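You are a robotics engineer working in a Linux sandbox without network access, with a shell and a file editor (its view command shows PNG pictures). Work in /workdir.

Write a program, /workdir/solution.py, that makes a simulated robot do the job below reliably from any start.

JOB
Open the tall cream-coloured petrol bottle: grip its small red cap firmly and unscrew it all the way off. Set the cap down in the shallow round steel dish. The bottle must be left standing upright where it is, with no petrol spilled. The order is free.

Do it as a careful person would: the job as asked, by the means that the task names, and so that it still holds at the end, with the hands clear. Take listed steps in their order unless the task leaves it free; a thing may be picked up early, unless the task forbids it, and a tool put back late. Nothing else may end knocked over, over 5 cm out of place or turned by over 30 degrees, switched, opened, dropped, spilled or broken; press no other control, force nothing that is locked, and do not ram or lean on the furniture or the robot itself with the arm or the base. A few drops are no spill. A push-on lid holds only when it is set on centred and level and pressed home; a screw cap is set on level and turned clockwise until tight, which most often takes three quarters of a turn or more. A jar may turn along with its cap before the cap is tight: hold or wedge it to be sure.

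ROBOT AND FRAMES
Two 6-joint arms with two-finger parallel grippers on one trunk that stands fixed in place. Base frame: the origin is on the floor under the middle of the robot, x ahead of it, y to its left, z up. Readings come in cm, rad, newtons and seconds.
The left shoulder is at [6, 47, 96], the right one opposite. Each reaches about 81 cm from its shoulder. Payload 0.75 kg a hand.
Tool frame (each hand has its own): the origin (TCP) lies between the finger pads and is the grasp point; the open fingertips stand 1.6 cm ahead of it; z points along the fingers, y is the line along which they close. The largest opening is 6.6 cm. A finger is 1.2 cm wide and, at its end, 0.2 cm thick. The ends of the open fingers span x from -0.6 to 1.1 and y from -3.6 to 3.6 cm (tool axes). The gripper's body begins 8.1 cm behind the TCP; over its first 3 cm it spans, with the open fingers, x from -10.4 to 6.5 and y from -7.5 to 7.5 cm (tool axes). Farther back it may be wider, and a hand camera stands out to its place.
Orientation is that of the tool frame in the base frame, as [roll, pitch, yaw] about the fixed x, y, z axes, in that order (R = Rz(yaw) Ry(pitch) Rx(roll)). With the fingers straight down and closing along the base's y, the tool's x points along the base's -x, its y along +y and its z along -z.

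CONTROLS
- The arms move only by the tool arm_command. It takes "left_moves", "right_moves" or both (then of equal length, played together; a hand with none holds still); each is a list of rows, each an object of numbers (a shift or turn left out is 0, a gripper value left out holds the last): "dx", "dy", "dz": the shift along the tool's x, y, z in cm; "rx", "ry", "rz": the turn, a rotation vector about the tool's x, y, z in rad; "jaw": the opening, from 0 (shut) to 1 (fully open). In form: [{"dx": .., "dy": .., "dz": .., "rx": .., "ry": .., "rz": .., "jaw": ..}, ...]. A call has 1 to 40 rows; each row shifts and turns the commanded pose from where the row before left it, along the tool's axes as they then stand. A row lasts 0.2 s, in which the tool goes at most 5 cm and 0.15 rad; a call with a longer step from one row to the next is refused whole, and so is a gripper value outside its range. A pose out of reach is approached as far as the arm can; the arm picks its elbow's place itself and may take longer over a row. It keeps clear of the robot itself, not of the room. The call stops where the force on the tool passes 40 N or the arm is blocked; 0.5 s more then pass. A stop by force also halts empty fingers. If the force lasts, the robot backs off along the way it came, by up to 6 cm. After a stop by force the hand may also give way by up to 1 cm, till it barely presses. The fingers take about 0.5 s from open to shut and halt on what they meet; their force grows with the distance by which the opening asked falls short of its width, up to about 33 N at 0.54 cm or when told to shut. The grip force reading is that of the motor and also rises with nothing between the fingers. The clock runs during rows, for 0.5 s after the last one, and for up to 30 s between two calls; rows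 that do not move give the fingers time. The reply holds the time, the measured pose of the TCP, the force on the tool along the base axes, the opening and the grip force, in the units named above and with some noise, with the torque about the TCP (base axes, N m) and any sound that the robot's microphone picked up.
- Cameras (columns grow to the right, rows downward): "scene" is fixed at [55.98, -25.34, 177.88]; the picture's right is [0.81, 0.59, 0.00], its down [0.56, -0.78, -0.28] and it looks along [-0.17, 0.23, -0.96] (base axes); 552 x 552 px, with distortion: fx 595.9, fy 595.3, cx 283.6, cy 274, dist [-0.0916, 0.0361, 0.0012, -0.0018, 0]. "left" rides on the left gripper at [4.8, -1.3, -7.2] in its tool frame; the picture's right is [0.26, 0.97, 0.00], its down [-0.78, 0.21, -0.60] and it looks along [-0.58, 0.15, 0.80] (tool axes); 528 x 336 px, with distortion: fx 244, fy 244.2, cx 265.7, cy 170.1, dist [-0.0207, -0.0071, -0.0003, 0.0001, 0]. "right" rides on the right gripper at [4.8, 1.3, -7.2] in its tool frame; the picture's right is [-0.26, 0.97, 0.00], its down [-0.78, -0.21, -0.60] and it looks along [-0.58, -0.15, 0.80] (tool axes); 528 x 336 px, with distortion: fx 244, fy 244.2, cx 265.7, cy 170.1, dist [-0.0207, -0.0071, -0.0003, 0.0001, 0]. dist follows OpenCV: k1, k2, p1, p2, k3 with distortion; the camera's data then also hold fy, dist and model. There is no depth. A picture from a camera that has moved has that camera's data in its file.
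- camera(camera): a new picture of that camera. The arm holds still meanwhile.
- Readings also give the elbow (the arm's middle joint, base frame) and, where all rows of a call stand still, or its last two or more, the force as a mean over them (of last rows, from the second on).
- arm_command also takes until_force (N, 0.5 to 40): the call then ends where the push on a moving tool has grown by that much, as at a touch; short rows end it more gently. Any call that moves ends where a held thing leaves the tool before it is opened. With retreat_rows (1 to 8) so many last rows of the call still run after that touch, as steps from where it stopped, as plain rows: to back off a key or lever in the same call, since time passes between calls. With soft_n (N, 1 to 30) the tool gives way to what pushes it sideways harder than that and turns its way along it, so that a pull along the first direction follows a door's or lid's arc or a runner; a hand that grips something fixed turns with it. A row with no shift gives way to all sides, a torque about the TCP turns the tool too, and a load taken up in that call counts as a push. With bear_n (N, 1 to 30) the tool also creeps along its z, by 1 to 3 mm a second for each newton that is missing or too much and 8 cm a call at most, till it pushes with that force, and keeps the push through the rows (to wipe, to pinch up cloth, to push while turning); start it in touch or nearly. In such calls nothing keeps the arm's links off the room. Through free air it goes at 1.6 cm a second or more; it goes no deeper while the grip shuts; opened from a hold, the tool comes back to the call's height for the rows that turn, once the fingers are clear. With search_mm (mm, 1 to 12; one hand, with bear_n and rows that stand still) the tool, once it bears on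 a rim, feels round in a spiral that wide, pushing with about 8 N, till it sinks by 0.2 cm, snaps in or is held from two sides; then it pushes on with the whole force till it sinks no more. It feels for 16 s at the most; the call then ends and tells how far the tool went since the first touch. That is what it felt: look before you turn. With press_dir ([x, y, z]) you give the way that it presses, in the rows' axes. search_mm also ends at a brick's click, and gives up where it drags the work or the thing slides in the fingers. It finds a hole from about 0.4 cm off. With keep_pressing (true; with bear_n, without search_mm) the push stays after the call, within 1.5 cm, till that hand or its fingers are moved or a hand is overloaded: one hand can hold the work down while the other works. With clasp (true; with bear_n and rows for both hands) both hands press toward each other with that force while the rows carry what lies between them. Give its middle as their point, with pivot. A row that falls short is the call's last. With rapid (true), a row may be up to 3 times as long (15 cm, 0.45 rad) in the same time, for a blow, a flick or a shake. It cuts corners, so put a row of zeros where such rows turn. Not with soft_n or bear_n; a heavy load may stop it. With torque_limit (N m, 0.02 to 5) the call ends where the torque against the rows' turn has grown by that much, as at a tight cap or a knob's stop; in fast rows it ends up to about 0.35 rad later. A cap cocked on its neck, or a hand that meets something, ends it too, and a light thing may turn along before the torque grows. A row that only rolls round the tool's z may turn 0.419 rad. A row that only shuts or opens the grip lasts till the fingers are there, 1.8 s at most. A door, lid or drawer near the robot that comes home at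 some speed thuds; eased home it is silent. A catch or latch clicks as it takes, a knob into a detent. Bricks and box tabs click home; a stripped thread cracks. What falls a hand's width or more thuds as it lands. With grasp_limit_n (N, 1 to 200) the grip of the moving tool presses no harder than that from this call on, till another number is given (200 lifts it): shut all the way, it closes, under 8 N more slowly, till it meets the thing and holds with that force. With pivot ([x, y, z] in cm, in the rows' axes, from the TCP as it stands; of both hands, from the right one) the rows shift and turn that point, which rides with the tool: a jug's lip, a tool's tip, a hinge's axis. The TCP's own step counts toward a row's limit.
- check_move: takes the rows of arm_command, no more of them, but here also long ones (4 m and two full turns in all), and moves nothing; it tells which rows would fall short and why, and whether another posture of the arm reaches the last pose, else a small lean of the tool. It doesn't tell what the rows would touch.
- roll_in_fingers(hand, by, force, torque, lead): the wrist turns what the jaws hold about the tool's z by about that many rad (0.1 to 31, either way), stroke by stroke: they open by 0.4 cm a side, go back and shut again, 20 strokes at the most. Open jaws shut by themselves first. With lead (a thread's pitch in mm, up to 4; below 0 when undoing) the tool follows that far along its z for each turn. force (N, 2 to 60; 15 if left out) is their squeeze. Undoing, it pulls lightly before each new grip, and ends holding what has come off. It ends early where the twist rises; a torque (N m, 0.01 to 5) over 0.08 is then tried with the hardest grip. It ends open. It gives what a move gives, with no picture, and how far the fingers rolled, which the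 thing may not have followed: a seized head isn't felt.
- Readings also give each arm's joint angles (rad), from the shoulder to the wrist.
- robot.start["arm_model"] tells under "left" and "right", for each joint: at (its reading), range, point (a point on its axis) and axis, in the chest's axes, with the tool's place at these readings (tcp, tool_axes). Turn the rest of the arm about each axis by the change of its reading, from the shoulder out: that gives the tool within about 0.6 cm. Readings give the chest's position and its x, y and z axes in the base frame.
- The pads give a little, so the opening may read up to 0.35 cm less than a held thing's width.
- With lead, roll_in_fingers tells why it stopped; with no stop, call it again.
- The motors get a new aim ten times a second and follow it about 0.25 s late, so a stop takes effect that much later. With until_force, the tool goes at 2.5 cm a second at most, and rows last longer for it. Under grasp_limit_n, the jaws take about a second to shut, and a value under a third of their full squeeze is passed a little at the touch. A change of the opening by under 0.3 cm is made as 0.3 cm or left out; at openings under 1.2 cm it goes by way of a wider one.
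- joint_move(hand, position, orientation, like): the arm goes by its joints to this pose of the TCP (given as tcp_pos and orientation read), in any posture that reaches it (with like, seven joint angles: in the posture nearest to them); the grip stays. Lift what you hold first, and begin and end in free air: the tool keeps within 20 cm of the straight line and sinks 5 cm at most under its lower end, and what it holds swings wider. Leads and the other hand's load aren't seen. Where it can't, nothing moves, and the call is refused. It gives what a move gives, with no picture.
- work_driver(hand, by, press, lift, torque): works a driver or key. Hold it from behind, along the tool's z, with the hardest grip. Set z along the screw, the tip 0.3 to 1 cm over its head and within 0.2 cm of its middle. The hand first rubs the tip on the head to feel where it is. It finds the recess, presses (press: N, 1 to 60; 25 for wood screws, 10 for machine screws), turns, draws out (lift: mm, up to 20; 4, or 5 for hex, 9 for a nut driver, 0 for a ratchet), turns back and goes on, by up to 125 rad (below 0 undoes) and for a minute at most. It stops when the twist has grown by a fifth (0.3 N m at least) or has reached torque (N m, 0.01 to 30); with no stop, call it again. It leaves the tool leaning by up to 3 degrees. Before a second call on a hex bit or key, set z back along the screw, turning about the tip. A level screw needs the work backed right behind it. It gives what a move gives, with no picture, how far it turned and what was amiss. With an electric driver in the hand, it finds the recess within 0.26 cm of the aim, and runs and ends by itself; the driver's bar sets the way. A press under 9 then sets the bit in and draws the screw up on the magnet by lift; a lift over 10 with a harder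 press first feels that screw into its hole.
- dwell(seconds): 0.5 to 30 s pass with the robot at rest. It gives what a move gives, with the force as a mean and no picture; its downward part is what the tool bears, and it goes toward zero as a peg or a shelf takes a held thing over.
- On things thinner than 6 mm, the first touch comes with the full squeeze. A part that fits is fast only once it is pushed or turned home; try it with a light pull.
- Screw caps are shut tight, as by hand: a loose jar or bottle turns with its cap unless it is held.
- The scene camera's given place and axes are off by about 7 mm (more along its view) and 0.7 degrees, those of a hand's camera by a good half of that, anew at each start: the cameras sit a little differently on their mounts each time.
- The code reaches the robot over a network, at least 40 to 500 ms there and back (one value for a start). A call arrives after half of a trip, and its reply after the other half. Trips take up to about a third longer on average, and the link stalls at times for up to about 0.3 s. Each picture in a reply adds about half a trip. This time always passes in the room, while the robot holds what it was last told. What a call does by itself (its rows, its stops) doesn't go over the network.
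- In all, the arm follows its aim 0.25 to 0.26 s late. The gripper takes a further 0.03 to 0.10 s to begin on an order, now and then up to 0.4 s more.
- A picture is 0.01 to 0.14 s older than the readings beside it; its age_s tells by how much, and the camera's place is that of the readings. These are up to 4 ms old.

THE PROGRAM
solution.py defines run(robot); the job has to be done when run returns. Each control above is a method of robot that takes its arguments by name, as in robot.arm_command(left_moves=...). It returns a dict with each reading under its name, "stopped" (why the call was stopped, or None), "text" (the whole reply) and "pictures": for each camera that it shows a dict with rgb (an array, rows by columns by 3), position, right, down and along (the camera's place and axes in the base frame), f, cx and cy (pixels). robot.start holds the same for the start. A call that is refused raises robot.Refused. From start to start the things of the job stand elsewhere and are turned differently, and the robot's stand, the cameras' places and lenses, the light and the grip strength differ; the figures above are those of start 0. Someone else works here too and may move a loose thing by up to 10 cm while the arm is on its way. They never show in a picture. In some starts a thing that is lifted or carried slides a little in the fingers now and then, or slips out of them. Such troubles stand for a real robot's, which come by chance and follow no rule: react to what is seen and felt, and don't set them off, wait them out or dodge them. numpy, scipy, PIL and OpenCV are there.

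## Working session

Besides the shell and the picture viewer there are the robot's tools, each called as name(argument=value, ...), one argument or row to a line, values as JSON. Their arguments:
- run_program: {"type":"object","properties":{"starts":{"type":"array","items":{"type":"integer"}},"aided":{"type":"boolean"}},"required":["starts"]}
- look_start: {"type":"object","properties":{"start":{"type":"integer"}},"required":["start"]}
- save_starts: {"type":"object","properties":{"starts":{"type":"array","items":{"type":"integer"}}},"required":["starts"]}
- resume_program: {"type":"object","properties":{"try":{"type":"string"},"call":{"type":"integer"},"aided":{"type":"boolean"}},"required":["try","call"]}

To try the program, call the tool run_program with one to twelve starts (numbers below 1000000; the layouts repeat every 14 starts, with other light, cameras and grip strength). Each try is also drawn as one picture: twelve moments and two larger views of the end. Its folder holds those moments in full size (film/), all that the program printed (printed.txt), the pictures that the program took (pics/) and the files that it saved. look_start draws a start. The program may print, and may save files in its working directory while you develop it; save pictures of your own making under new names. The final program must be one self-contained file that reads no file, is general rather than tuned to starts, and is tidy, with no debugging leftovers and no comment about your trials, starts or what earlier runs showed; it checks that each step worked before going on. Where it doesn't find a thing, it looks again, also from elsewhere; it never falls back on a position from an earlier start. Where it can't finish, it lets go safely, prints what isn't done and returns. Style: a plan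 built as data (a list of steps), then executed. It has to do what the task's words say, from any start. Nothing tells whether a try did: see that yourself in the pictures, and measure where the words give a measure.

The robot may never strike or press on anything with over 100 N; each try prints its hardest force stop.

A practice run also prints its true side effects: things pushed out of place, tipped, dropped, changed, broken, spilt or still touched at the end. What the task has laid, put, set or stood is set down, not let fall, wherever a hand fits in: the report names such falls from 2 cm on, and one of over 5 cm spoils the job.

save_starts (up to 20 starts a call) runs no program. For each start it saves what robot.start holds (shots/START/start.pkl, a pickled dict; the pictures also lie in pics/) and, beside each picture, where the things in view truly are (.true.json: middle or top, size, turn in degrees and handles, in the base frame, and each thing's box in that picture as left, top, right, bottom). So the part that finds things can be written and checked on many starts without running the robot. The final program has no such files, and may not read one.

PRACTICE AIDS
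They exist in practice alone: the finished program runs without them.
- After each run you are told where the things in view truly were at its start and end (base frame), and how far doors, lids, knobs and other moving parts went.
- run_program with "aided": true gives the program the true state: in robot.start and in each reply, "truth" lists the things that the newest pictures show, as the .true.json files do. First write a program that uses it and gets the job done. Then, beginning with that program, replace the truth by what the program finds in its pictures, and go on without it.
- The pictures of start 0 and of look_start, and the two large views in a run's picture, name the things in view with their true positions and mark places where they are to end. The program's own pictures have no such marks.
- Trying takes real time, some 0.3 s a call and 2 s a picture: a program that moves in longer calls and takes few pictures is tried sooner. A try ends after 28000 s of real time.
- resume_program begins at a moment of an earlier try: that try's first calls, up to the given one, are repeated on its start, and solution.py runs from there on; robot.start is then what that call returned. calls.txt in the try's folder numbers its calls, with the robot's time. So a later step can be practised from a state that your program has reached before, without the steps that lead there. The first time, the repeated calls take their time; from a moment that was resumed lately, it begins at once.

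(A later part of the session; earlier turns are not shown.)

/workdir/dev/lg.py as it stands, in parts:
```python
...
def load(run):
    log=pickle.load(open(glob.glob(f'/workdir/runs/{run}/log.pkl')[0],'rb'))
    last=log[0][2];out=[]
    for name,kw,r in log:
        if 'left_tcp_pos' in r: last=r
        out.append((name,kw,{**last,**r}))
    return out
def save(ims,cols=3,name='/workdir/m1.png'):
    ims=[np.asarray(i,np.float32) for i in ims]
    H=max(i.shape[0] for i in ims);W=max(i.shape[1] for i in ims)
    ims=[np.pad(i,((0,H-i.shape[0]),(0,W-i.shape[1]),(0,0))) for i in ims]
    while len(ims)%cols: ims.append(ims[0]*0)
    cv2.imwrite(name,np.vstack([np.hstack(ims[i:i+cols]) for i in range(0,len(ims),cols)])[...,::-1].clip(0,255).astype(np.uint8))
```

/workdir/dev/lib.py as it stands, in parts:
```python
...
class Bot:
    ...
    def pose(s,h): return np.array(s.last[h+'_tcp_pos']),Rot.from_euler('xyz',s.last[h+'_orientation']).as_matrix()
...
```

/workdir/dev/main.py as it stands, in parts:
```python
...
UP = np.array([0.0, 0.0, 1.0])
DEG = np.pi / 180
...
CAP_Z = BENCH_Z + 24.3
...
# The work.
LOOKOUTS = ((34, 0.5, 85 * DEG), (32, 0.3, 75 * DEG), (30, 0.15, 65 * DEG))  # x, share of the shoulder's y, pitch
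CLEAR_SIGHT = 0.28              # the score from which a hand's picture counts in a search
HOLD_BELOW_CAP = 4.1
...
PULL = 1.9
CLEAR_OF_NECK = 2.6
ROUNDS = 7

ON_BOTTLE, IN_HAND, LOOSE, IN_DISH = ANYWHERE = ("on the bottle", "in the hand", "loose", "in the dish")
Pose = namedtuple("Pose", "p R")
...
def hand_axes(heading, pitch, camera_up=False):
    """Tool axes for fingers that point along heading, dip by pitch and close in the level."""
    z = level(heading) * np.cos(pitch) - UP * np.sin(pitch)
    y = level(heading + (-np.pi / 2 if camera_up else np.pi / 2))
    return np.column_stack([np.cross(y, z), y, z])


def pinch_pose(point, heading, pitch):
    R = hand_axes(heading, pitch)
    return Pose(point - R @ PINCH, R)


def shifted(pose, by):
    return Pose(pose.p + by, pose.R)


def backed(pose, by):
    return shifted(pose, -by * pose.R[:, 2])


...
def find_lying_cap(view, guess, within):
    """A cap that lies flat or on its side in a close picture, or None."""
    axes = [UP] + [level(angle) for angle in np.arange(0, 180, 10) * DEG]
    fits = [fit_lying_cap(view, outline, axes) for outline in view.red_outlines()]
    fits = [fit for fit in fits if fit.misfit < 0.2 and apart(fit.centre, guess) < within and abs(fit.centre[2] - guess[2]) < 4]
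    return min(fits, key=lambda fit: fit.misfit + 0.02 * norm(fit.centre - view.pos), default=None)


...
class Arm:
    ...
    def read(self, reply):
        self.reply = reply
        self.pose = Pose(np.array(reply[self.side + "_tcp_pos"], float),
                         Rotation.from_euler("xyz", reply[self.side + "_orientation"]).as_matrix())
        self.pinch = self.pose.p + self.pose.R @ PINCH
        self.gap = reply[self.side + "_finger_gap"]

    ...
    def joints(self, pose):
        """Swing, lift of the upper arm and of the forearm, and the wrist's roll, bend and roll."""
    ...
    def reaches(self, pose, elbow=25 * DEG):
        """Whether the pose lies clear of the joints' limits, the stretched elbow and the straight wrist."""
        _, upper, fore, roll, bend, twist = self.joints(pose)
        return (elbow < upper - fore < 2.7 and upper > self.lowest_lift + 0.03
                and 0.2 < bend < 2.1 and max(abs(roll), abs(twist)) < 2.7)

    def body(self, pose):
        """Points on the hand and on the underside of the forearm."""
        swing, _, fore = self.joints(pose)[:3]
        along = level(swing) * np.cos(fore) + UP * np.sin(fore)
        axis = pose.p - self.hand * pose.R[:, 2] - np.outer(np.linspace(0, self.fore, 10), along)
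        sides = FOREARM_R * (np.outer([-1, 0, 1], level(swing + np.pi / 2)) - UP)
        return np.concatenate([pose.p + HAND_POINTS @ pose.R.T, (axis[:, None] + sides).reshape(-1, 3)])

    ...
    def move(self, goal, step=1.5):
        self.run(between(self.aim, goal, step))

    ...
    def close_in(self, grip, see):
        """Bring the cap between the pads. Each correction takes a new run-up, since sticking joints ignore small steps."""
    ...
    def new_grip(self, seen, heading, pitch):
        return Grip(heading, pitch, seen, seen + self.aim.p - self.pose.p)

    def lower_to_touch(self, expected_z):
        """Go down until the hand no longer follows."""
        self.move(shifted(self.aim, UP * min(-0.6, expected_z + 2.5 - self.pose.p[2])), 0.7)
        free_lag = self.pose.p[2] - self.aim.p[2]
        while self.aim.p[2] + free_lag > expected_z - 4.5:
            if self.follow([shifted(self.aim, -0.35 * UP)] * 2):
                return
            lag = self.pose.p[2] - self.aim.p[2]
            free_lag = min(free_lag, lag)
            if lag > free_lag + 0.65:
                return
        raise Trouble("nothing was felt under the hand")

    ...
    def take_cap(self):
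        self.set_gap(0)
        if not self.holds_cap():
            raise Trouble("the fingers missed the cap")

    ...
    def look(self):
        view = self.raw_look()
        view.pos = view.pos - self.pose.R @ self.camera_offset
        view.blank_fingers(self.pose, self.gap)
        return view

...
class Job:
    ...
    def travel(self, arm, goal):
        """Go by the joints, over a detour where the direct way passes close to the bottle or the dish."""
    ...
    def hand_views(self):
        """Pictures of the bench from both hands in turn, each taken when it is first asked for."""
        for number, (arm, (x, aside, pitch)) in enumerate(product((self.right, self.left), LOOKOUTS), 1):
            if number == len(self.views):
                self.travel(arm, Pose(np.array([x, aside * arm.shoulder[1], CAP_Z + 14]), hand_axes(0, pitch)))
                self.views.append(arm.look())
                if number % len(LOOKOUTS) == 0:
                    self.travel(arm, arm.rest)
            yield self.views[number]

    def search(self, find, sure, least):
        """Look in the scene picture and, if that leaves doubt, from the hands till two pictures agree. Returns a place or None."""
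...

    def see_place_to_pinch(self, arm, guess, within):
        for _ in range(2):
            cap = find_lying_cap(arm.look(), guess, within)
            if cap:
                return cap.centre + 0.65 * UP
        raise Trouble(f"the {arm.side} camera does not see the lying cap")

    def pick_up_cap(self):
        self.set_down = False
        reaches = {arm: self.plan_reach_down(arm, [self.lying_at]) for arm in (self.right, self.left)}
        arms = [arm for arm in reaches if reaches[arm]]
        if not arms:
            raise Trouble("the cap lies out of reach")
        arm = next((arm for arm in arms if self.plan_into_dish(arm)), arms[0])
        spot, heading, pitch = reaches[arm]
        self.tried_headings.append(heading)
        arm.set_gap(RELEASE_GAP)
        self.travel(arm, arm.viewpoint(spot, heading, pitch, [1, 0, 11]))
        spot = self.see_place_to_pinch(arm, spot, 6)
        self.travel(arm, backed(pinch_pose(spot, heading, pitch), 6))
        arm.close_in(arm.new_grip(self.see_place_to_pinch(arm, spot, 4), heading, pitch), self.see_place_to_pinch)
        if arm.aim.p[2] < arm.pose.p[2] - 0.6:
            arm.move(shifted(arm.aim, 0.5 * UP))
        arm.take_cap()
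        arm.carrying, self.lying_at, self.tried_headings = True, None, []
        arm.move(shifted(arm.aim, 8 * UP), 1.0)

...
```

```bash
cd /workdir/dev; cp main.py main_v4.py; python - <<'E'
s = open('main.py').read()
def rep(a, b):
    global s
    assert s.count(a) == 1, a
    s = s.replace(a, b)
rep("LOOKOUTS = ((34, 0.5, 85 * DEG), (32, 0.3, 75 * DEG), (30, 0.15, 65 * DEG))  # x, share of the shoulder's y, pitch\n",
    "LOOKOUTS = ((34, 0.5, 0, 85), (32, 0.3, 0, 75), (30, 0.15, 0, 65),  # x, share of the shoulder's y,\n"
    "            (32, 0.8, 75, 85))                                      # turn inward and pitch in degrees\n")
rep("""        for number, (arm, (x, aside, pitch)) in enumerate(product((self.right, self.left), LOOKOUTS), 1):
            if number == len(self.views):
                self.travel(arm, Pose(np.array([x, aside * arm.shoulder[1], CAP_Z + 14]), hand_axes(0, pitch)))
""", """        for number, (arm, (x, aside, inward, pitch)) in enumerate(product((self.right, self.left), LOOKOUTS), 1):
            if number == len(self.views):
                axes = hand_axes(-np.sign(arm.shoulder[1]) * inward * DEG, pitch * DEG)
                self.travel(arm, Pose(np.array([x, aside * arm.shoulder[1], CAP_Z + 14]), axes))
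""")
rep("CLEAR_OF_NECK = 2.6\n", "CLEAR_OF_NECK = 2.6\nOVER_CAP = 2.4                  # a lying cap is aimed at from this high, and the bench is then felt for\n")
rep("""    def see_place_to_pinch(self, arm, guess, within):
        for _ in range(2):
            cap = find_lying_cap(arm.look(), guess, within)
            if cap:
                return cap.centre + 0.65 * UP
""", """    def see_place_over_cap(self, arm, guess, within):
        for _ in range(2):
            cap = find_lying_cap(arm.look(), guess - OVER_CAP * UP, within)
            if cap:
                return cap.centre + OVER_CAP * UP
""")
rep("""        spot = self.see_place_to_pinch(arm, spot, 6)
        self.travel(arm, backed(pinch_pose(spot, heading, pitch), 6))
        arm.close_in(arm.new_grip(self.see_place_to_pinch(arm, spot, 4), heading, pitch), self.see_place_to_pinch)
        if arm.aim.p[2] < arm.pose.p[2] - 0.6:
            arm.move(shifted(arm.aim, 0.5 * UP))
        arm.take_cap()
""", """        over = self.see_place_over_cap(arm, spot + OVER_CAP * UP, 6)
        self.travel(arm, backed(pinch_pose(over, heading, pitch), 4))
        arm.close_in(arm.new_grip(self.see_place_over_cap(arm, over, 4), heading, pitch), self.see_place_over_cap)
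        arm.lower_to_touch(arm.pose.p[2] - OVER_CAP)
        arm.move(shifted(arm.aim, 0.8 * UP))
        arm.take_cap()
""")
open('main.py','w').write(s)
E
cat > t41.py <<'E'
import pickle, numpy as np
from main import *
log = pickle.load(open('../runs/021_start71/log.pkl','rb'))
class R: start = log[0][2]
job = Job(R)
for arm in (job.right, job.left):
    for x, aside, inward, pitch in LOOKOUTS:
        p = Pose(np.array([x, aside*arm.shoulder[1], CAP_Z+14]), hand_axes(-np.sign(arm.shoulder[1])*inward*DEG, pitch*DEG))
        print(arm.side, arm.reaches(p), np.round(arm.joints(p),2), arm.body(p)[:,2].min())
E
python t41.py
cat > sc.py <<'E'
_SC = {1: ('lay', (-7, 8)),
       0: ('lay', (-14, -3)),
       3: ('lay', (-5, -14)),
       4: ('lay', (0, -10.5)),
       6: ('lay', (3, 10.5)),
       7: ('lay', (-10.5, 0)),
       8: ('lay', (-4, 10)),
       11: ('lay', (10.5, 0)),
       13: ('lay', (-8, -7)),
       }
E
cat main.py rec.py meddle.py sc.py > ../solution.py
```

```text
right True [ 0.73  1.34  0.36 -0.06  1.86  0.71] 114.9090755754583
right True [ 1.01  1.2   0.38 -0.23  1.8   0.94] 114.75959547621143
right True [ 1.2   1.04  0.41 -0.42  1.79  1.07] 114.65691978893759
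right True [ 0.29  1.63  0.33  0.08  1.85 -0.99] 114.9090755754583
left True [-0.73  1.34  0.36  0.06  1.86 -0.71] 114.9090755754583
left True [-1.01  1.2   0.38  0.23  1.8  -0.94] 114.75959547621143
left True [-1.2   1.05  0.41  0.42  1.79 -1.07] 114.65691978893759
left True [-0.29  1.63  0.33 -0.08  1.85  0.99] 114.9090755754583
```

run_program(
  starts=[71,69,77,74,76,78,67,70,45],
  aided=true,
)

```text
start 71: the program ran to its end; ended at 275 s after 141 calls; force stops 0; side effects: none; picture: runs/022_start71/film.png
truly, at the start (base frame, cm): petrol bottle middle [44.2, -2.9, 90.4], turned -13.0 degrees; lid middle [44.2, -2.9, 102.3], turned -13.0 degrees; screw dish middle [40.9, -25.0, 80.1], turned 109.0 degrees
truly, at the end (base frame, cm): petrol bottle middle [44.4, -3.1, 90.4], turned -11.0 degrees; lid middle [40.8, -24.4, 80.2], turned 146.0 degrees; screw dish middle [41.2, -25.3, 80.1], turned 106.0 degrees
scenario 1 ('lay', (-7, 8))
Could not unscrew the cap and lift it off: staged.
Done: the bottle stands open and its cap lies in the dish.

start 69: the program ran to its end; ended at 273 s after 126 calls; force stops 0; side effects: none; picture: runs/022_start69/film.png
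truly, at the start (base frame, cm): petrol bottle middle [46.3, 5.9, 90.4], turned -92.0 degrees; lid middle [46.3, 5.9, 102.3], turned -92.0 degrees; screw dish middle [43.8, -16.9, 80.1], turned 125.0 degrees
truly, at the end (base frame, cm): petrol bottle middle [46.4, 6.1, 90.4], turned -89.0 degrees; lid middle [45.7, -17.7, 80.2], turned -163.0 degrees; screw dish middle [44.0, -17.2, 80.1], turned 125.0 degrees
truly, parts that move: toolbox hasp turns from 186 (shut) to 0 (open) degrees: -0 at the start, -0 to -0 on the way, -0 at the end
scenario 13 ('lay', (-8, -7))
Could not unscrew the cap and lift it off: staged.
Done: the bottle stands open and its cap lies in the dish.

start 77: the program ran to its end; ended at 234 s after 123 calls; force stops 1, the hardest at 58 N; side effects: none; picture: runs/022_start77/film.png
truly, at the start (base frame, cm): petrol bottle middle [49.1, 9.7, 90.4], turned 137.0 degrees; lid middle [49.1, 9.7, 102.3], turned 137.0 degrees; screw dish middle [50.8, -24.5, 80.1], turned 105.0 degrees
truly, at the end (base frame, cm): petrol bottle middle [49.2, 9.5, 90.4], turned 137.0 degrees; lid middle [50.2, -22.7, 80.2], turned -6.0 degrees; screw dish middle [50.5, -24.2, 80.1], turned 106.0 degrees
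truly, parts that move: toolbox hasp turns from 186 (shut) to 0 (open) degrees: -0 at the start, -0 to -0 on the way, -0 at the end
scenario 7 ('lay', (-10.5, 0))
Could not unscrew the cap and lift it off: staged.
Done: the bottle stands open and its cap lies in the dish.

start 74: the program ran to its end; ended at 235 s after 119 calls; force stops 0; side effects: none; picture: runs/022_start74/film.png
truly, at the start (base frame, cm): petrol bottle middle [37.2, 8.0, 90.4], turned -85.0 degrees; lid middle [37.2, 8.0, 102.3], turned -85.0 degrees; screw dish middle [40.7, -13.2, 80.1], turned -158.0 degrees
truly, at the end (base frame, cm): petrol bottle middle [37.1, 8.0, 90.4], turned -84.0 degrees; lid middle [41.6, -12.2, 80.2], turned 129.0 degrees; screw dish middle [40.6, -13.1, 80.1], turned -157.0 degrees
scenario 4 ('lay', (0, -10.5))
Could not unscrew the cap and lift it off: staged.
Done: the bottle stands open and its cap lies in the dish.

start 76: the program ran to its end; ended at 253 s after 125 calls; force stops 1, the hardest at 40 N; side effects: none; picture: runs/022_start76/film.png
truly, at the start (base frame, cm): petrol bottle middle [45.1, 10.8, 90.4], turned -123.0 degrees; lid middle [45.1, 10.8, 102.3], turned -123.0 degrees; screw dish middle [40.5, -31.0, 80.1], turned -72.0 degrees
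truly, at the end (base frame, cm): petrol bottle middle [45.2, 10.7, 90.4], turned -124.0 degrees; lid middle [43.2, -31.4, 80.2], turned 126.0 degrees; screw dish middle [40.7, -31.3, 80.1], turned -75.0 degrees
scenario 6 ('lay', (3, 10.5))
Could not unscrew the cap and lift it off: staged.
Done: the bottle stands open and its cap lies in the dish.

start 78: the program ran to its end; ended at 245 s after 111 calls; force stops 0; side effects: none; picture: runs/022_start78/film.png
truly, at the start (base frame, cm): petrol bottle middle [51.2, -3.0, 90.4], turned -58.0 degrees; lid middle [51.2, -3.0, 102.3], turned -58.0 degrees; screw dish middle [49.7, -30.5, 80.1], turned 110.0 degrees
truly, at the end (base frame, cm): petrol bottle middle [51.3, -3.1, 90.4], turned -56.0 degrees; lid middle [50.3, -29.7, 80.2], turned 131.0 degrees; screw dish middle [49.7, -30.5, 80.1], turned 111.0 degrees
scenario 8 ('lay', (-4, 10))
Could not unscrew the cap and lift it off: staged.
Done: the bottle stands open and its cap lies in the dish.

start 67: the program ran to its end; ended at 205 s after 98 calls; force stops 0; side effects: none; picture: runs/022_start67/film.png
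truly, at the start (base frame, cm): petrol bottle middle [44.9, 15.4, 90.4], turned -80.0 degrees; lid middle [44.9, 15.4, 102.3], turned -80.0 degrees; screw dish middle [36.1, -11.5, 80.1], turned 7.0 degrees
truly, at the end (base frame, cm): petrol bottle middle [45.0, 15.4, 90.4], turned -80.0 degrees; lid middle [35.5, -11.3, 80.2], turned 166.0 degrees; screw dish middle [35.8, -11.2, 80.1], turned 7.0 degrees
scenario 11 ('lay', (10.5, 0))
Could not unscrew the cap and lift it off: something is in the way under the hand.
Done: the bottle stands open and its cap lies in the dish.

start 70: the program ran to its end; ended at 246 s after 129 calls; force stops 0; side effects: none; picture: runs/022_start70/film.png
truly, at the start (base frame, cm): petrol bottle middle [53.7, 0.6, 90.4], turned 119.0 degrees; lid middle [53.7, 0.6, 102.3], turned 119.0 degrees; screw dish middle [51.8, -16.5, 80.1], turned -106.0 degrees
truly, at the end (base frame, cm): petrol bottle middle [53.8, 0.6, 90.4], turned 121.0 degrees; lid middle [51.5, -17.1, 80.2], turned 48.0 degrees; screw dish middle [51.7, -16.5, 80.1], turned -106.0 degrees
truly, parts that move: toolbox hasp turns from 186 (shut) to 0 (open) degrees: -0 at the start, -0 to -0 on the way, -0 at the end
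scenario 0 ('lay', (-14, -3))
Could not unscrew the cap and lift it off: staged.
Done: the bottle stands open and its cap lies in the dish.

start 45: the program ran to its end; ended at 258 s after 128 calls; force stops 0; side effects: none; picture: runs/022_start45/film.png
truly, at the start (base frame, cm): petrol bottle middle [41.4, 3.7, 90.4], turned -102.0 degrees; lid middle [41.4, 3.7, 102.3], turned -102.0 degrees; screw dish middle [39.2, -13.0, 80.1], turned 0.0 degrees
truly, at the end (base frame, cm): petrol bottle middle [41.5, 3.6, 90.4], turned -101.0 degrees; lid middle [39.9, -13.8, 80.2], turned 168.0 degrees; screw dish middle [39.2, -13.1, 80.1], turned -1.0 degrees
scenario 3 ('lay', (-5, -14))
Could not unscrew the cap and lift it off: staged.
Done: the bottle stands open and its cap lies in the dish.
```

```bash
cd /workdir; for s in 77 76; do echo == $s; grep -n -B5 -A3 "STOP" runs/022_start$s/trace.txt | cut -c1-200; done; echo; for s in 69 71; do echo == $s; awk '/STEP pick the cap/,/STEP set the cap/' runs/022_start$s/trace.txt | cut -c1-160; done
```

```text
== 77
100-      #66 t=143.3 r n=2 p=[41.46, -25.14, 80.51] F=5 gap=3.06 
101-      #67 t=144.3 r n=2 p=[41.45, -25.12, 80.12] F=5 gap=3.06 
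102-      #68 t=145.3 r n=2 p=[41.51, -25.11, 79.94] F=7 gap=3.06 
103-      #69 t=146.3 r n=2 p=[41.56, -25.1, 79.92] F=17 gap=3.06 
104-      #70 t=147.3 r n=2 p=[41.58, -25.1, 79.91] F=25 gap=3.06 
105:      #71 t=148.1 r n=3 p=[41.82, -25.81, 80.0] F=5 gap=4.56 STOP stopped in row 1 (right hand): the force on the tool passed its limit at 58 N (the readings are from after the stop); the commande
106-      #72 t=149.5 r n=3 p=[41.93, -25.89, 80.11] F=2 gap=5.38 
107-      #73 t=151.9 r n=9 p=[41.44, -26.09, 85.78] F=10 gap=5.38 
108-STEP clear the view | cap loose
== 76
67-      #42 pic right {'lid': ([45.2, 10.7, 102.6], 77.0, 0)}
68-    find_cap_near ([ 45.05  10.92 102.57], 1.42, [-0.02 -0.01 -0.  ], 5.94, 1.00)
69-    close_in miss [ 0.08 -0.13 -0.06] lag [ 0.1  -0.03 -0.19]
70-      #43 t=106.7 r n=3 p=[45.13, 11.04, 103.09] F=21 gap=3.1 
71-      #44 t=112.1 r n=24 p=[45.0, 11.12, 102.73] F=30 gap=3.1 
72:      #45 t=114.2 r n=5 p=[45.05, 11.17, 102.74] F=15 gap=3.1 STOP stopped in row 5 (right hand): the force on the tool passed its limit at 40 N (the readings are from after the stop); the commande
73-      #46 t=115.2 r n=2 p=[45.11, 11.22, 102.72] F=28 gap=3.1 
74-    lift_cap False turned 272
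75-      #47 t=117.5 r n=3 p=[45.12, 11.2, 102.69] F=14 gap=6.59 

== 69
STEP pick the cap up | cap loose
    plan_reach_down right [ 35.25 -25.5   79.6 ][16.32 60.  ]
    plan_reach_down left None
    plan_reach_down right [ 44.75 -17.75  81.1 ][37.05 60.  ]
      #86 t=205.7 r n=3 p=[29.92, -47.13, 115.53] F=4 gap=5.41 
      #87 t=210.3 r n=19 p=[31.07, -26.56, 90.32] F=7 gap=5.41 
      #88 pic right 
    find_lying_cap ([ 35.23 -25.78  78.8 ], 0.06)
      #89 t=212.5 r n=5 p=[33.4, -26.18, 85.45] F=12 gap=5.41 
      #90 pic right 
    find_lying_cap ([ 35.31 -25.45  78.7 ], 0.05)
      #91 t=216.6 r n=14 p=[35.56, -25.32, 81.68] F=12 gap=5.41 
      #92 pic right 
    find_lying_cap ([ 35.49 -25.19  78.73], 0.03)
    close_in miss [-0.09  0.14  0.26] lag [ 0.13 -0.16 -0.62]
      #93 t=218.2 r n=2 p=[35.66, -25.27, 81.13] F=9 gap=5.41 
      #94 t=219.4 r n=2 p=[35.65, -25.26, 80.74] F=11 gap=5.41 
      #95 t=220.6 r n=2 p=[35.69, -25.23, 80.35] F=11 gap=5.41 
      #96 t=221.8 r n=2 p=[35.78, -25.18, 80.19] F=15 gap=5.41 
      #97 t=223.0 r n=2 p=[35.9, -25.08, 80.21] F=27 gap=5.47 
      #98 t=224.2 r n=2 p=[35.97, -25.05, 80.26] F=39 gap=5.5 
      #99 t=225.4 r n=2 p=[35.82, -25.13, 80.18] F=13 gap=5.38 
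      #100 t=226.9 r n=3 p=[35.83, -25.29, 80.1] F=12 gap=3.28 
      #101 t=229.7 r n=10 p=[35.34, -25.58, 86.8] F=10 gap=3.28 
STEP set the cap down in the dish | cap in the hand
== 71
STEP pick the cap up | cap loose
    plan_reach_down right [ 33.25 -12.75  79.6 ][31.51 50.  ]
    plan_reach_down left [ 33.25 -12.75  79.6 ][-15.49  40.  ]
    plan_reach_down right [ 41.25 -26.    81.1 ][30.8 65. ]
      #96 t=206.0 r n=3 p=[30.32, -46.97, 115.94] F=6 gap=5.4 
      #97 t=211.0 r n=22 p=[28.22, -15.97, 89.46] F=6 gap=5.4 
      #98 pic right 
    find_lying_cap ([ 34.12 -17.62  78.47], 0.04)
      #99 t=213.7 r n=10 p=[32.49, -18.6, 85.14] F=4 gap=5.4 
      #100 pic right 
    find_lying_cap ([ 34.64 -17.6   78.65], 0.04)
      #101 t=217.2 r n=14 p=[34.27, -17.75, 81.09] F=14 gap=5.38 
      #102 pic right {'scr': ([41.0, -25.1, 80.1], 107.0, 0)}
    find_lying_cap ([ 34.82 -17.63  78.65], 0.02)
      #103 t=219.9 r n=10 p=[34.98, -17.49, 81.48] F=14 gap=5.38 
      #104 pic right {'scr': ([41.1, -25.3, 80.1], 105.0, 0)}
    find_lying_cap ([ 34.77 -17.57  78.66], 0.02)
    close_in miss [ 0.04  0.04 -0.02] lag [ 0.1  -0.06 -0.45]
      #105 t=221.0 r n=2 p=[35.04, -17.37, 81.16] F=13 gap=5.35 
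      #106 t=222.0 r n=2 p=[35.05, -17.32, 80.98] F=15 gap=5.35 
      #107 t=222.9 r n=2 p=[35.07, -17.23, 80.65] F=15 gap=5.35 
      #108 t=223.9 r n=2 p=[35.09, -17.12, 80.32] F=16 gap=5.33 
      #109 t=224.9 r n=2 p=[35.1, -17.22, 79.86] F=16 gap=5.38 
      #110 t=225.9 r n=2 p=[35.16, -17.17, 79.83] F=28 gap=5.35 
      #111 t=226.9 r n=2 p=[35.26, -17.08, 79.8] F=37 gap=5.35 
      #112 t=227.8 r n=2 p=[35.23, -17.13, 79.82] F=11 gap=5.42 
      #113 t=229.2 r n=3 p=[35.11, -16.99, 79.82] F=11 gap=3.1 
      #114 t=231.8 r n=10 p=[34.9, -18.01, 86.15] F=7 gap=3.1 
STEP set the cap down in the dish | cap in the hand
```

```bash
cd /workdir; awk '/MEDDLE/,/STEP pick the cap/' runs/022_start71/trace.txt | cut -c1-160 | tail -50; cat dev/t29.py
```

```text
      #69 t=149.8 r n=7 p=[34.5, -18.57, 86.46] F=10 gap=5.42 
      #70 t=152.8 r n=12 p=[30.1, -16.18, 98.24] F=9 gap=5.42 
      #71 t=157.9 r n=23 p=[30.45, -47.1, 115.58] F=9 gap=5.42 
      #72 t=159.3 l n=3 p=[43.18, -4.08, 98.21] F=11 gap=6.6 
      #73 t=161.3 l n=7 p=[43.27, -4.17, 97.98] F=10 gap=6.6 
      #74 t=163.9 l n=10 p=[43.47, 5.45, 100.54] F=20 gap=6.6 
      #75 t=169.9 l n=27 p=[30.15, 47.1, 115.32] F=11 gap=6.6 
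STEP find the bottle, the cap and the dish | cap loose
      #76 pic scene {'pet': ([44.4, -3.1, 90.4], -11.0, 0), 'lid': ([34.2, -16.3, 78.8], 153.0, 0)}
    find_dish ([ 41.25 -26.    79.4 ], 0.74)
    find_open_bottle ([ 44.96  -3.9  102.3 ], 0.53)
    find_open_bottle ([ 44.96  -3.9  102.3 ], 0.53)
    find_dish ([ 41.25 -26.    79.4 ], 0.74)
    find_loose_cap ([ 35.   -17.25  79.6 ], 0.14)
      #77 t=172.9 r n=11 p=[33.82, -23.8, 116.62] F=20 gap=5.42 
      #78 pic right 
    find_dish ([ 39.  -23.   79.4], 0.47)
    find_loose_cap ([43.   1.  79.6], 0.14)
      #79 t=174.7 r n=5 p=[31.91, -14.4, 116.5] F=23 gap=5.42 
      #80 pic right 
    find_dish ([ 38.75 -23.5   79.4 ], 0.47)
    find_loose_cap ([59.5  9.  79.6], 0.05)
      #81 t=176.2 r n=4 p=[29.76, -7.29, 116.43] F=26 gap=5.42 
      #82 pic right 
    find_dish ([ 38.75 -24.    79.4 ], 0.33)
    find_loose_cap ([72.   26.25 79.6 ], 0.06)
      #83 t=182.4 r n=27 p=[32.63, -37.46, 116.25] F=17 gap=5.42 
      #84 pic right 
      #85 t=185.9 r n=14 p=[30.49, -46.95, 115.85] F=17 gap=5.42 
    find_dish ([ 40.  -24.   79.4], 0.49)
    find_loose_cap ([ 33.25 -12.75  79.6 ], 0.67)
      #86 t=188.7 l n=11 p=[33.73, 23.91, 116.61] F=22 gap=6.6 
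      #87 pic left 
    find_dish ([ 45.25 -22.    79.4 ], 0.20)
    find_loose_cap ([ 63.5  -20.25  79.6 ], 0.10)
      #88 t=190.5 l n=5 p=[31.79, 14.43, 116.71] F=25 gap=6.6 
      #89 pic left 
    find_dish ([ 45.  -23.   79.4], 0.40)
    find_loose_cap ([ 66.25 -14.    79.6 ], 0.03)
      #90 t=192.1 l n=4 p=[29.88, 7.42, 116.62] F=26 gap=6.6 
      #91 pic left 
    find_dish ([ 45.25 -24.25  79.4 ], 0.10)
    find_loose_cap ([72.   42.25 79.6 ], 0.01)
      #92 t=198.2 l n=27 p=[32.47, 37.65, 116.04] F=18 gap=6.6 
      #93 pic left 
      #94 t=201.7 l n=14 p=[30.58, 47.05, 115.7] F=16 gap=6.6 
    find_dish ([ 29.25 -38.    79.4 ], 0.00)
    find_loose_cap ([38.  -9.5 79.6], 0.61)
      #95 t=203.2 r n=3 p=[30.39, -46.96, 115.94] F=15 gap=6.6 
STEP pick the cap up | cap loose
import re,glob,os,sys
for d in sorted(sum((glob.glob('/workdir/runs/'+p+'*') for p in sys.argv[1:]),[])):
    T=open(d+'/trace.txt').read()
    sc=lambda n:[float(x) for x in re.findall(n+r' \(\[.*?\], ([\d.]+)\)',T)]
    caps=re.findall(r'find_cap_near \(.*\], ([\d.]+), ([\d.]+)\)',T)
    print(os.path.basename(d),'fing',sc('finger_offset'),'dish',sc('find_dish'),'capd',sc('find_capped_bottle'),'open',sc('find_open_bottle')[:1],'loose',sc('find_loose_cap'),
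      'minS %.1f minQ %.2f'%(min(float(c[0]) for c in caps),min(float(c[1]) for c in caps)),'none',T.count('find_cap_near None'),'neck',re.findall(r'bare_neck (\S+)',T),re.findall(r'lift_cap True turned (\d+)',T),T.count('TROUBLE'))
```

```bash
cd /workdir/dev; python - <<'E'
s = open('main.py').read()
def rep(a, b):
    global s
    assert s.count(a) == 1, a
    s = s.replace(a, b)
rep('"""Go down until the hand no longer follows."""', '"""Go down until the hand no longer follows, then ease off till it barely presses."""')
rep("""            if lag > free_lag + 0.65:
                return
""", """            if lag > free_lag + 0.65:
                return self.move(shifted(self.aim, (lag - free_lag - 0.15) * UP))
""")
rep("""        arm.move(shifted(arm.aim, 0.8 * UP))
""", "")
open('main.py','w').write(s)
E
python -m pyflakes main.py 2>&1 | head; python - <<'E'
import ast, re, collections
s = open('/workdir/dev/main.py').read()
t = ast.parse(s)
names = set()
for n in ast.walk(t):
    if isinstance(n, (ast.FunctionDef, ast.ClassDef)): names.add(n.name)
    if isinstance(n, ast.Name) and isinstance(n.ctx, ast.Store): names.add(n.id)
    if isinstance(n, ast.Attribute) and isinstance(n.ctx, ast.Store): names.add(n.attr)
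print('used once only:', [n for n in names if len(re.findall(r'\b'+n+r'\b', s)) < 2])
print('longest line', max(map(len, s.split('\n'))))
print([w for w in ('open(', 'truth', 'pickle', 'trial', 'start 0', 'TODO') if re.search(r'(?<![_a-z])'+re.escape(w), s)])
E
cp main.py ../solution.py; cmp main.py ../solution.py
```

```text
python3.13: No module named pyflakes
used once only: []
longest line 131
[]
```

run_program(
  starts=[300,301,302,303,304,305,306,307,308,309,310,311],
)

```text
start 300: the program ran to its end; ended at 203 s after 91 calls; force stops 1, the hardest at 40 N; side effects: none; picture: runs/023_start300/film.png
truly, at the start (base frame, cm): petrol bottle middle [45.1, 10.8, 90.4], turned -123.0 degrees; lid middle [45.1, 10.8, 102.3], turned -123.0 degrees; screw dish middle [40.5, -31.0, 80.1], turned -72.0 degrees
truly, at the end (base frame, cm): petrol bottle middle [45.2, 10.7, 90.4], turned -124.0 degrees; lid middle [42.3, -32.0, 80.2], turned 162.0 degrees; screw dish middle [40.8, -31.5, 80.1], turned -76.0 degrees
Done: the bottle stands open and its cap lies in the dish.

start 301: the program ran to its end; ended at 207 s after 88 calls; force stops 0; side effects: none; picture: runs/023_start301/film.png
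truly, at the start (base frame, cm): petrol bottle middle [49.1, 9.7, 90.4], turned 137.0 degrees; lid middle [49.1, 9.7, 102.3], turned 137.0 degrees; screw dish middle [50.8, -24.5, 80.1], turned 105.0 degrees
truly, at the end (base frame, cm): petrol bottle middle [49.1, 9.6, 90.4], turned 137.0 degrees; lid middle [48.6, -23.1, 80.2], turned 7.0 degrees; screw dish middle [50.5, -24.1, 80.1], turned 106.0 degrees
truly, parts that move: toolbox hasp turns from 186 (shut) to 0 (open) degrees: -0 at the start, -0 to -0 on the way, -0 at the end
Done: the bottle stands open and its cap lies in the dish.

start 302: the program ran to its end; ended at 184 s after 82 calls; force stops 0; side effects: none; picture: runs/023_start302/film.png
truly, at the start (base frame, cm): petrol bottle middle [51.2, -3.0, 90.4], turned -57.0 degrees; lid middle [51.2, -3.0, 102.3], turned -58.0 degrees; screw dish middle [49.7, -30.5, 80.1], turned 110.0 degrees
truly, at the end (base frame, cm): petrol bottle middle [51.3, -3.0, 90.4], turned -57.0 degrees; lid middle [50.1, -29.7, 80.2], turned -179.0 degrees; screw dish middle [49.6, -30.4, 80.1], turned 112.0 degrees
Done: the bottle stands open and its cap lies in the dish.

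start 303: the program ran to its end; ended at 215 s after 86 calls; force stops 1, the hardest at 40 N; side effects: none; picture: runs/023_start303/film.png
truly, at the start (base frame, cm): petrol bottle middle [32.0, 18.2, 90.4], turned 102.0 degrees; lid middle [32.0, 18.2, 102.3], turned 102.0 degrees; screw dish middle [42.3, -14.8, 80.1], turned 121.0 degrees
truly, at the end (base frame, cm): petrol bottle middle [32.1, 18.1, 90.4], turned 101.0 degrees; lid middle [43.6, -14.4, 80.2], turned 2.0 degrees; screw dish middle [42.3, -14.9, 80.1], turned 120.0 degrees
Done: the bottle stands open and its cap lies in the dish.

start 304: the program ran to its end; ended at 209 s after 87 calls; force stops 0; side effects: none; picture: runs/023_start304/film.png
truly, at the start (base frame, cm): petrol bottle middle [50.9, 9.5, 90.4], turned -54.0 degrees; lid middle [50.9, 9.5, 102.3], turned -54.0 degrees; screw dish middle [55.6, -16.1, 80.1], turned 36.0 degrees
truly, at the end (base frame, cm): petrol bottle middle [51.0, 9.4, 90.4], turned -53.0 degrees; lid middle [54.8, -16.1, 80.2], turned 161.0 degrees; screw dish middle [55.6, -16.3, 80.1], turned 35.0 degrees
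Done: the bottle stands open and its cap lies in the dish.

start 305: the program ran to its end; ended at 211 s after 90 calls; force stops 0; side effects: none; picture: runs/023_start305/film.png
truly, at the start (base frame, cm): petrol bottle middle [44.9, 15.4, 90.4], turned -80.0 degrees; lid middle [44.9, 15.4, 102.3], turned -80.0 degrees; screw dish middle [36.1, -11.5, 80.1], turned 7.0 degrees
truly, at the end (base frame, cm): petrol bottle middle [45.1, 15.4, 90.4], turned -80.0 degrees; lid middle [36.5, -11.6, 80.2], turned -151.0 degrees; screw dish middle [35.6, -11.2, 80.1], turned 9.0 degrees
Done: the bottle stands open and its cap lies in the dish.

start 306: the program ran to its end; ended at 247 s after 98 calls; force stops 1, the hardest at 40 N; side effects: none; picture: runs/023_start306/film.png
truly, at the start (base frame, cm): petrol bottle middle [46.8, 13.7, 90.4], turned 37.0 degrees; lid middle [46.8, 13.7, 102.3], turned 37.0 degrees; screw dish middle [42.7, -7.6, 80.1], turned -131.0 degrees
truly, at the end (base frame, cm): petrol bottle middle [46.8, 13.8, 90.4], turned 38.0 degrees; lid middle [44.3, -6.7, 80.2], turned -40.0 degrees; screw dish middle [42.8, -7.7, 80.1], turned -132.0 degrees
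Done: the bottle stands open and its cap lies in the dish.

start 307: the program ran to its end; ended at 182 s after 88 calls; force stops 0; side effects: none; picture: runs/023_start307/film.png
truly, at the start (base frame, cm): petrol bottle middle [46.3, 5.9, 90.4], turned -92.0 degrees; lid middle [46.3, 5.9, 102.3], turned -92.0 degrees; screw dish middle [43.8, -16.9, 80.1], turned 125.0 degrees
truly, at the end (base frame, cm): petrol bottle middle [46.5, 5.9, 90.4], turned -92.0 degrees; lid middle [45.1, -18.4, 80.2], turned -160.0 degrees; screw dish middle [43.9, -17.1, 80.1], turned 125.0 degrees
Done: the bottle stands open and its cap lies in the dish.

start 308: the program ran to its end; ended at 206 s after 87 calls; force stops 0; side effects: none; picture: runs/023_start308/film.png
truly, at the start (base frame, cm): petrol bottle middle [53.7, 0.6, 90.4], turned 119.0 degrees; lid middle [53.7, 0.6, 102.3], turned 119.0 degrees; screw dish middle [51.8, -16.5, 80.1], turned -106.0 degrees
truly, at the end (base frame, cm): petrol bottle middle [53.7, 0.6, 90.4], turned 119.0 degrees; lid middle [51.5, -17.4, 80.2], turned 47.0 degrees; screw dish middle [51.8, -16.5, 80.1], turned -106.0 degrees
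truly, parts that move: toolbox hasp turns from 186 (shut) to 0 (open) degrees: -0 at the start, -0 to -0 on the way, -0 at the end
Done: the bottle stands open and its cap lies in the dish.

start 309: the program ran to its end; ended at 178 s after 78 calls; force stops 0; side effects: none; picture: runs/023_start309/film.png
truly, at the start (base frame, cm): petrol bottle middle [44.2, -2.9, 90.4], turned -13.0 degrees; lid middle [44.2, -2.9, 102.3], turned -13.0 degrees; screw dish middle [40.9, -25.0, 80.1], turned 109.0 degrees
truly, at the end (base frame, cm): petrol bottle middle [44.4, -3.1, 90.4], turned -11.0 degrees; lid middle [40.9, -22.9, 80.2], turned -161.0 degrees; screw dish middle [40.8, -24.8, 80.1], turned 111.0 degrees
Done: the bottle stands open and its cap lies in the dish.

start 310: the program ran to its end; ended at 226 s after 110 calls; force stops 0; side effects: none; picture: runs/023_start310/film.png
truly, at the start (base frame, cm): petrol bottle middle [36.0, 21.6, 90.4], turned 153.0 degrees; lid middle [36.0, 21.6, 102.3], turned 153.0 degrees; screw dish middle [51.2, -1.5, 80.1], turned 12.0 degrees
truly, at the end (base frame, cm): petrol bottle middle [36.1, 21.5, 90.4], turned 154.0 degrees; lid middle [51.6, -2.2, 80.2], turned 40.0 degrees; screw dish middle [51.2, -1.6, 80.1], turned 12.0 degrees
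Done: the bottle stands open and its cap lies in the dish.

start 311: the program ran to its end; ended at 219 s after 94 calls; force stops 0; side effects: none; picture: runs/023_start311/film.png
truly, at the start (base frame, cm): petrol bottle middle [41.4, 3.7, 90.4], turned -102.0 degrees; lid middle [41.4, 3.7, 102.3], turned -102.0 degrees; screw dish middle [39.2, -13.0, 80.1], turned 0.0 degrees
truly, at the end (base frame, cm): petrol bottle middle [41.5, 3.8, 90.4], turned -101.0 degrees; lid middle [39.8, -14.1, 80.2], turned -159.0 degrees; screw dish middle [39.4, -13.3, 80.1], turned -1.0 degrees
Done: the bottle stands open and its cap lies in the dish.
```

View /workdir/runs/023_start300/film.png

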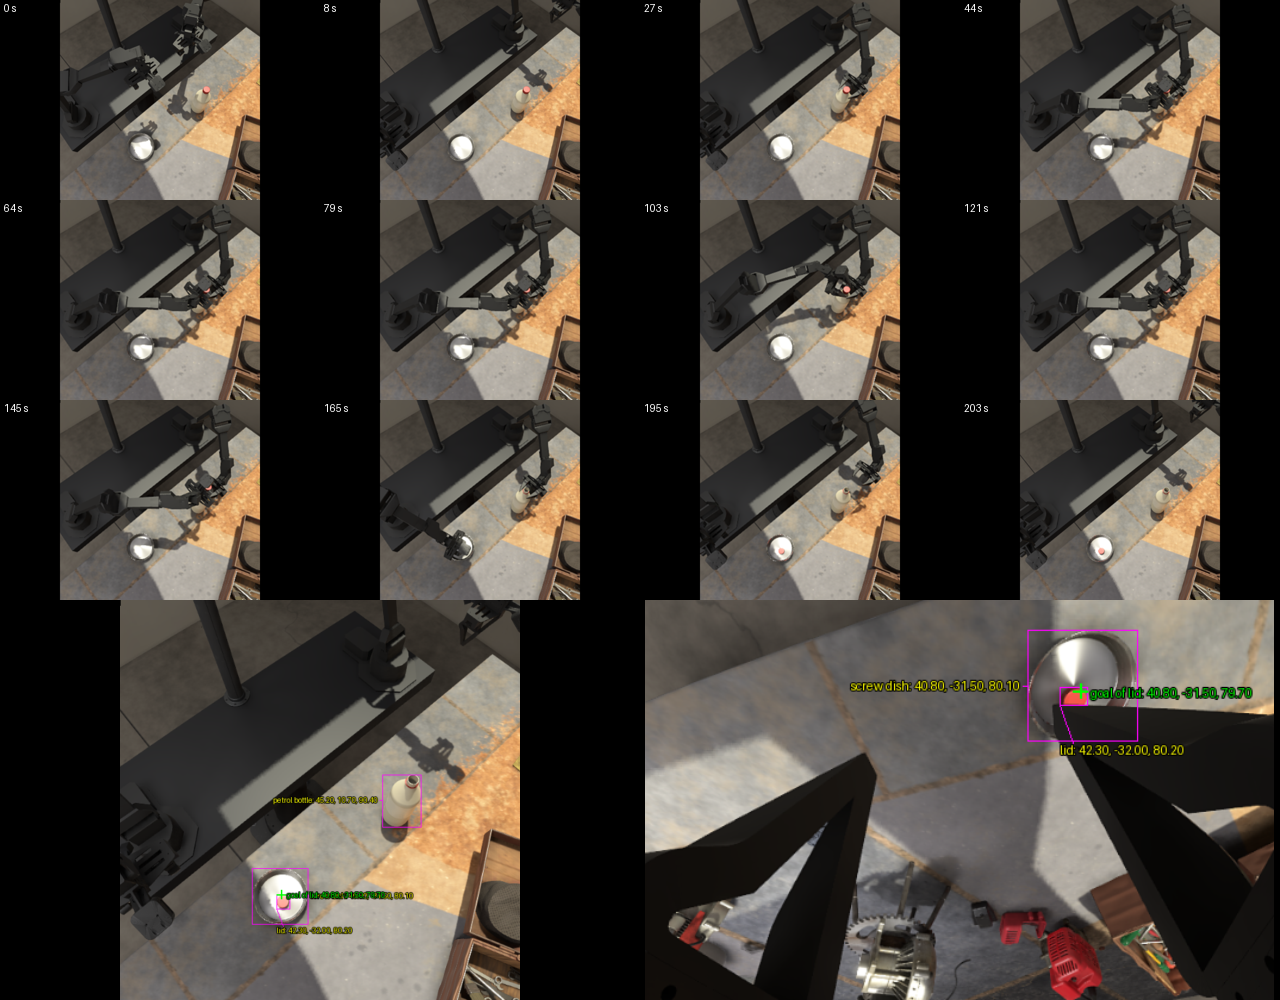

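run_program(
  starts=[312,313,4016,5129,7773,12345,28004,51234,90210,123457,654321,987651],
)

```text
start 312: the program ran to its end; ended at 186 s after 76 calls; force stops 0; side effects: none; picture: runs/024_start312/film.png
truly, at the start (base frame, cm): petrol bottle middle [37.2, 8.0, 90.4], turned -85.0 degrees; lid middle [37.2, 8.0, 102.3], turned -85.0 degrees; screw dish middle [40.7, -13.2, 80.1], turned -158.0 degrees
truly, at the end (base frame, cm): petrol bottle middle [37.2, 8.0, 90.4], turned -83.0 degrees; lid middle [40.4, -12.2, 80.2], turned 126.0 degrees; screw dish middle [40.4, -13.0, 80.1], turned -158.0 degrees
Done: the bottle stands open and its cap lies in the dish.

start 313: the program ran to its end; ended at 186 s after 85 calls; force stops 0; side effects: none; picture: runs/024_start313/film.png
truly, at the start (base frame, cm): petrol bottle middle [46.3, 12.5, 90.4], turned -28.0 degrees; lid middle [46.3, 12.5, 102.3], turned -28.0 degrees; screw dish middle [42.9, -13.4, 80.1], turned 122.0 degrees
truly, at the end (base frame, cm): petrol bottle middle [46.5, 12.3, 90.4], turned -25.0 degrees; lid middle [45.7, -13.8, 80.2], turned -147.0 degrees; screw dish middle [43.2, -13.5, 80.1], turned 118.0 degrees
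Done: the bottle stands open and its cap lies in the dish.

start 4016: the program ran to its end; ended at 214 s after 102 calls; force stops 1, the hardest at 40 N; side effects: none; picture: runs/024_start4016/film.png
truly, at the start (base frame, cm): petrol bottle middle [46.8, 13.7, 90.4], turned 37.0 degrees; lid middle [46.8, 13.7, 102.3], turned 37.0 degrees; screw dish middle [42.7, -7.6, 80.1], turned -131.0 degrees
truly, at the end (base frame, cm): petrol bottle middle [46.9, 13.7, 90.4], turned 38.0 degrees; lid middle [42.7, -7.5, 80.2], turned -44.0 degrees; screw dish middle [42.9, -7.9, 80.1], turned -132.0 degrees
Done: the bottle stands open and its cap lies in the dish.

start 5129: the program ran to its end; ended at 186 s after 87 calls; force stops 0; side effects: none; picture: runs/024_start5129/film.png
truly, at the start (base frame, cm): petrol bottle middle [46.3, 12.5, 90.4], turned -28.0 degrees; lid middle [46.3, 12.5, 102.3], turned -28.0 degrees; screw dish middle [42.9, -13.4, 80.1], turned 122.0 degrees
truly, at the end (base frame, cm): petrol bottle middle [46.4, 12.5, 90.4], turned -25.0 degrees; lid middle [44.9, -15.5, 80.2], turned -119.0 degrees; screw dish middle [43.2, -13.7, 80.1], turned 120.0 degrees
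Done: the bottle stands open and its cap lies in the dish.

start 7773: the program ran to its end; ended at 187 s after 87 calls; force stops 0; side effects: none; picture: runs/024_start7773/film.png
truly, at the start (base frame, cm): petrol bottle middle [41.4, 3.7, 90.4], turned -102.0 degrees; lid middle [41.4, 3.7, 102.3], turned -102.0 degrees; screw dish middle [39.2, -13.0, 80.1], turned 0.0 degrees
truly, at the end (base frame, cm): petrol bottle middle [41.5, 3.7, 90.4], turned -100.0 degrees; lid middle [40.2, -13.4, 80.2], turned -152.0 degrees; screw dish middle [39.5, -13.4, 80.1], turned -2.0 degrees
Done: the bottle stands open and its cap lies in the dish.

start 12345: the program ran to its end; ended at 197 s after 90 calls; force stops 0; side effects: none; picture: runs/024_start12345/film.png
truly, at the start (base frame, cm): petrol bottle middle [44.9, 15.4, 90.4], turned -80.0 degrees; lid middle [44.9, 15.4, 102.3], turned -80.0 degrees; screw dish middle [36.1, -11.5, 80.1], turned 7.0 degrees
truly, at the end (base frame, cm): petrol bottle middle [45.1, 15.3, 90.4], turned -80.0 degrees; lid middle [35.6, -11.6, 80.2], turned 146.0 degrees; screw dish middle [35.6, -11.2, 80.1], turned 8.0 degrees
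truly, parts that move: toolbox hasp turns from 186 (shut) to 0 (open) degrees: -0 at the start, -0 to -0 on the way, -0 at the end
Done: the bottle stands open and its cap lies in the dish.

start 28004: the program ran to its end; ended at 172 s after 79 calls; force stops 0; side effects: none; picture: runs/024_start28004/film.png
truly, at the start (base frame, cm): petrol bottle middle [37.2, 8.0, 90.4], turned -85.0 degrees; lid middle [37.2, 8.0, 102.3], turned -85.0 degrees; screw dish middle [40.7, -13.2, 80.1], turned -158.0 degrees
truly, at the end (base frame, cm): petrol bottle middle [37.1, 8.2, 90.4], turned -83.0 degrees; lid middle [40.9, -12.2, 80.2], turned 123.0 degrees; screw dish middle [40.2, -12.8, 80.1], turned -157.0 degrees
Done: the bottle stands open and its cap lies in the dish.

start 51234: the program ran to its end; ended at 160 s after 76 calls; force stops 0; side effects: none; picture: runs/024_start51234/film.png
truly, at the start (base frame, cm): petrol bottle middle [51.2, -3.0, 90.4], turned -57.0 degrees; lid middle [51.2, -3.0, 102.3], turned -58.0 degrees; screw dish middle [49.7, -30.5, 80.1], turned 110.0 degrees
truly, at the end (base frame, cm): petrol bottle middle [51.3, -3.0, 90.4], turned -56.0 degrees; lid middle [51.5, -30.1, 80.2], turned -176.0 degrees; screw dish middle [49.6, -30.5, 80.1], turned 111.0 degrees
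Done: the bottle stands open and its cap lies in the dish.

start 90210: the program ran to its end; ended at 188 s after 77 calls; force stops 0; side effects: none; picture: runs/024_start90210/film.png
truly, at the start (base frame, cm): petrol bottle middle [51.2, -3.0, 90.4], turned -57.0 degrees; lid middle [51.2, -3.0, 102.3], turned -58.0 degrees; screw dish middle [49.7, -30.5, 80.1], turned 110.0 degrees
truly, at the end (base frame, cm): petrol bottle middle [51.3, -3.0, 90.4], turned -58.0 degrees; lid middle [50.6, -28.8, 80.2], turned 146.0 degrees; screw dish middle [49.5, -30.1, 80.1], turned 111.0 degrees
Done: the bottle stands open and its cap lies in the dish.

start 123457: the program ran to its end; ended at 206 s after 86 calls; force stops 0; side effects: none; picture: runs/024_start123457/film.png
truly, at the start (base frame, cm): petrol bottle middle [46.3, 12.5, 90.4], turned -28.0 degrees; lid middle [46.3, 12.5, 102.3], turned -28.0 degrees; screw dish middle [42.9, -13.4, 80.1], turned 122.0 degrees
truly, at the end (base frame, cm): petrol bottle middle [46.4, 12.3, 90.4], turned -25.0 degrees; lid middle [46.1, -13.8, 80.2], turned -110.0 degrees; screw dish middle [43.1, -13.6, 80.1], turned 119.0 degrees
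Done: the bottle stands open and its cap lies in the dish.

start 654321: the program ran to its end; ended at 181 s after 85 calls; force stops 0; side effects: none; picture: runs/024_start654321/film.png
truly, at the start (base frame, cm): petrol bottle middle [41.4, 3.7, 90.4], turned -102.0 degrees; lid middle [41.4, 3.7, 102.3], turned -102.0 degrees; screw dish middle [39.2, -13.0, 80.1], turned 0.0 degrees
truly, at the end (base frame, cm): petrol bottle middle [41.6, 3.6, 90.4], turned -100.0 degrees; lid middle [41.5, -13.4, 80.2], turned -168.0 degrees; screw dish middle [39.6, -13.2, 80.1], turned -3.0 degrees
Done: the bottle stands open and its cap lies in the dish.

start 987651: the program ran to its end; ended at 204 s after 84 calls; force stops 0; side effects: none; picture: runs/024_start987651/film.png
truly, at the start (base frame, cm): petrol bottle middle [49.1, 9.7, 90.4], turned 137.0 degrees; lid middle [49.1, 9.7, 102.3], turned 137.0 degrees; screw dish middle [50.8, -24.5, 80.1], turned 105.0 degrees
truly, at the end (base frame, cm): petrol bottle middle [49.2, 9.6, 90.4], turned 137.0 degrees; lid middle [50.1, -22.7, 80.2], turned 20.0 degrees; screw dish middle [50.5, -24.1, 80.1], turned 106.0 degrees
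truly, parts that move: toolbox hasp turns from 186 (shut) to 0 (open) degrees: -0 at the start, -0 to -0 on the way, -0 at the end
Done: the bottle stands open and its cap lies in the dish.
```

```bash
cd /workdir; cmp dev/main.py solution.py && echo same; head -5 runs/023_start300/calls.txt; for d in 023_start300 023_start303 023_start306 024_start4016; do echo == $d; grep -n -i -B2 -A1 "stop" runs/$d/calls.txt | cut -c1-220; done
python - <<'E'
import glob, os
from PIL import Image, ImageDraw
ds = sorted(glob.glob('runs/023_*')+glob.glob('runs/024_*'))
W=260
sheet = Image.new('RGB',(6*W,4*W))
for i,d in enumerate(ds):
    f = sorted(glob.glob(d+'/pics/*_scene.png'))[-1]
    im = Image.open(f).convert('RGB').crop((150,130,530,510)).resize((W,W), Image.LANCZOS)
    ImageDraw.Draw(im).text((4,4), d.split('start')[1], fill=(255,255,0))
    sheet.paste(im,((i%6)*W,(i//6)*W))
sheet.save('dev/ends.png'); print(len(ds))
E
```

```text
same
1 3.6 s arm_command
2 3.7 s camera
3 7.7 s arm_command
4 7.8 s camera
5 8.3 s camera
== 023_start300
== 023_start303
== 023_start306
== 024_start4016
24
```

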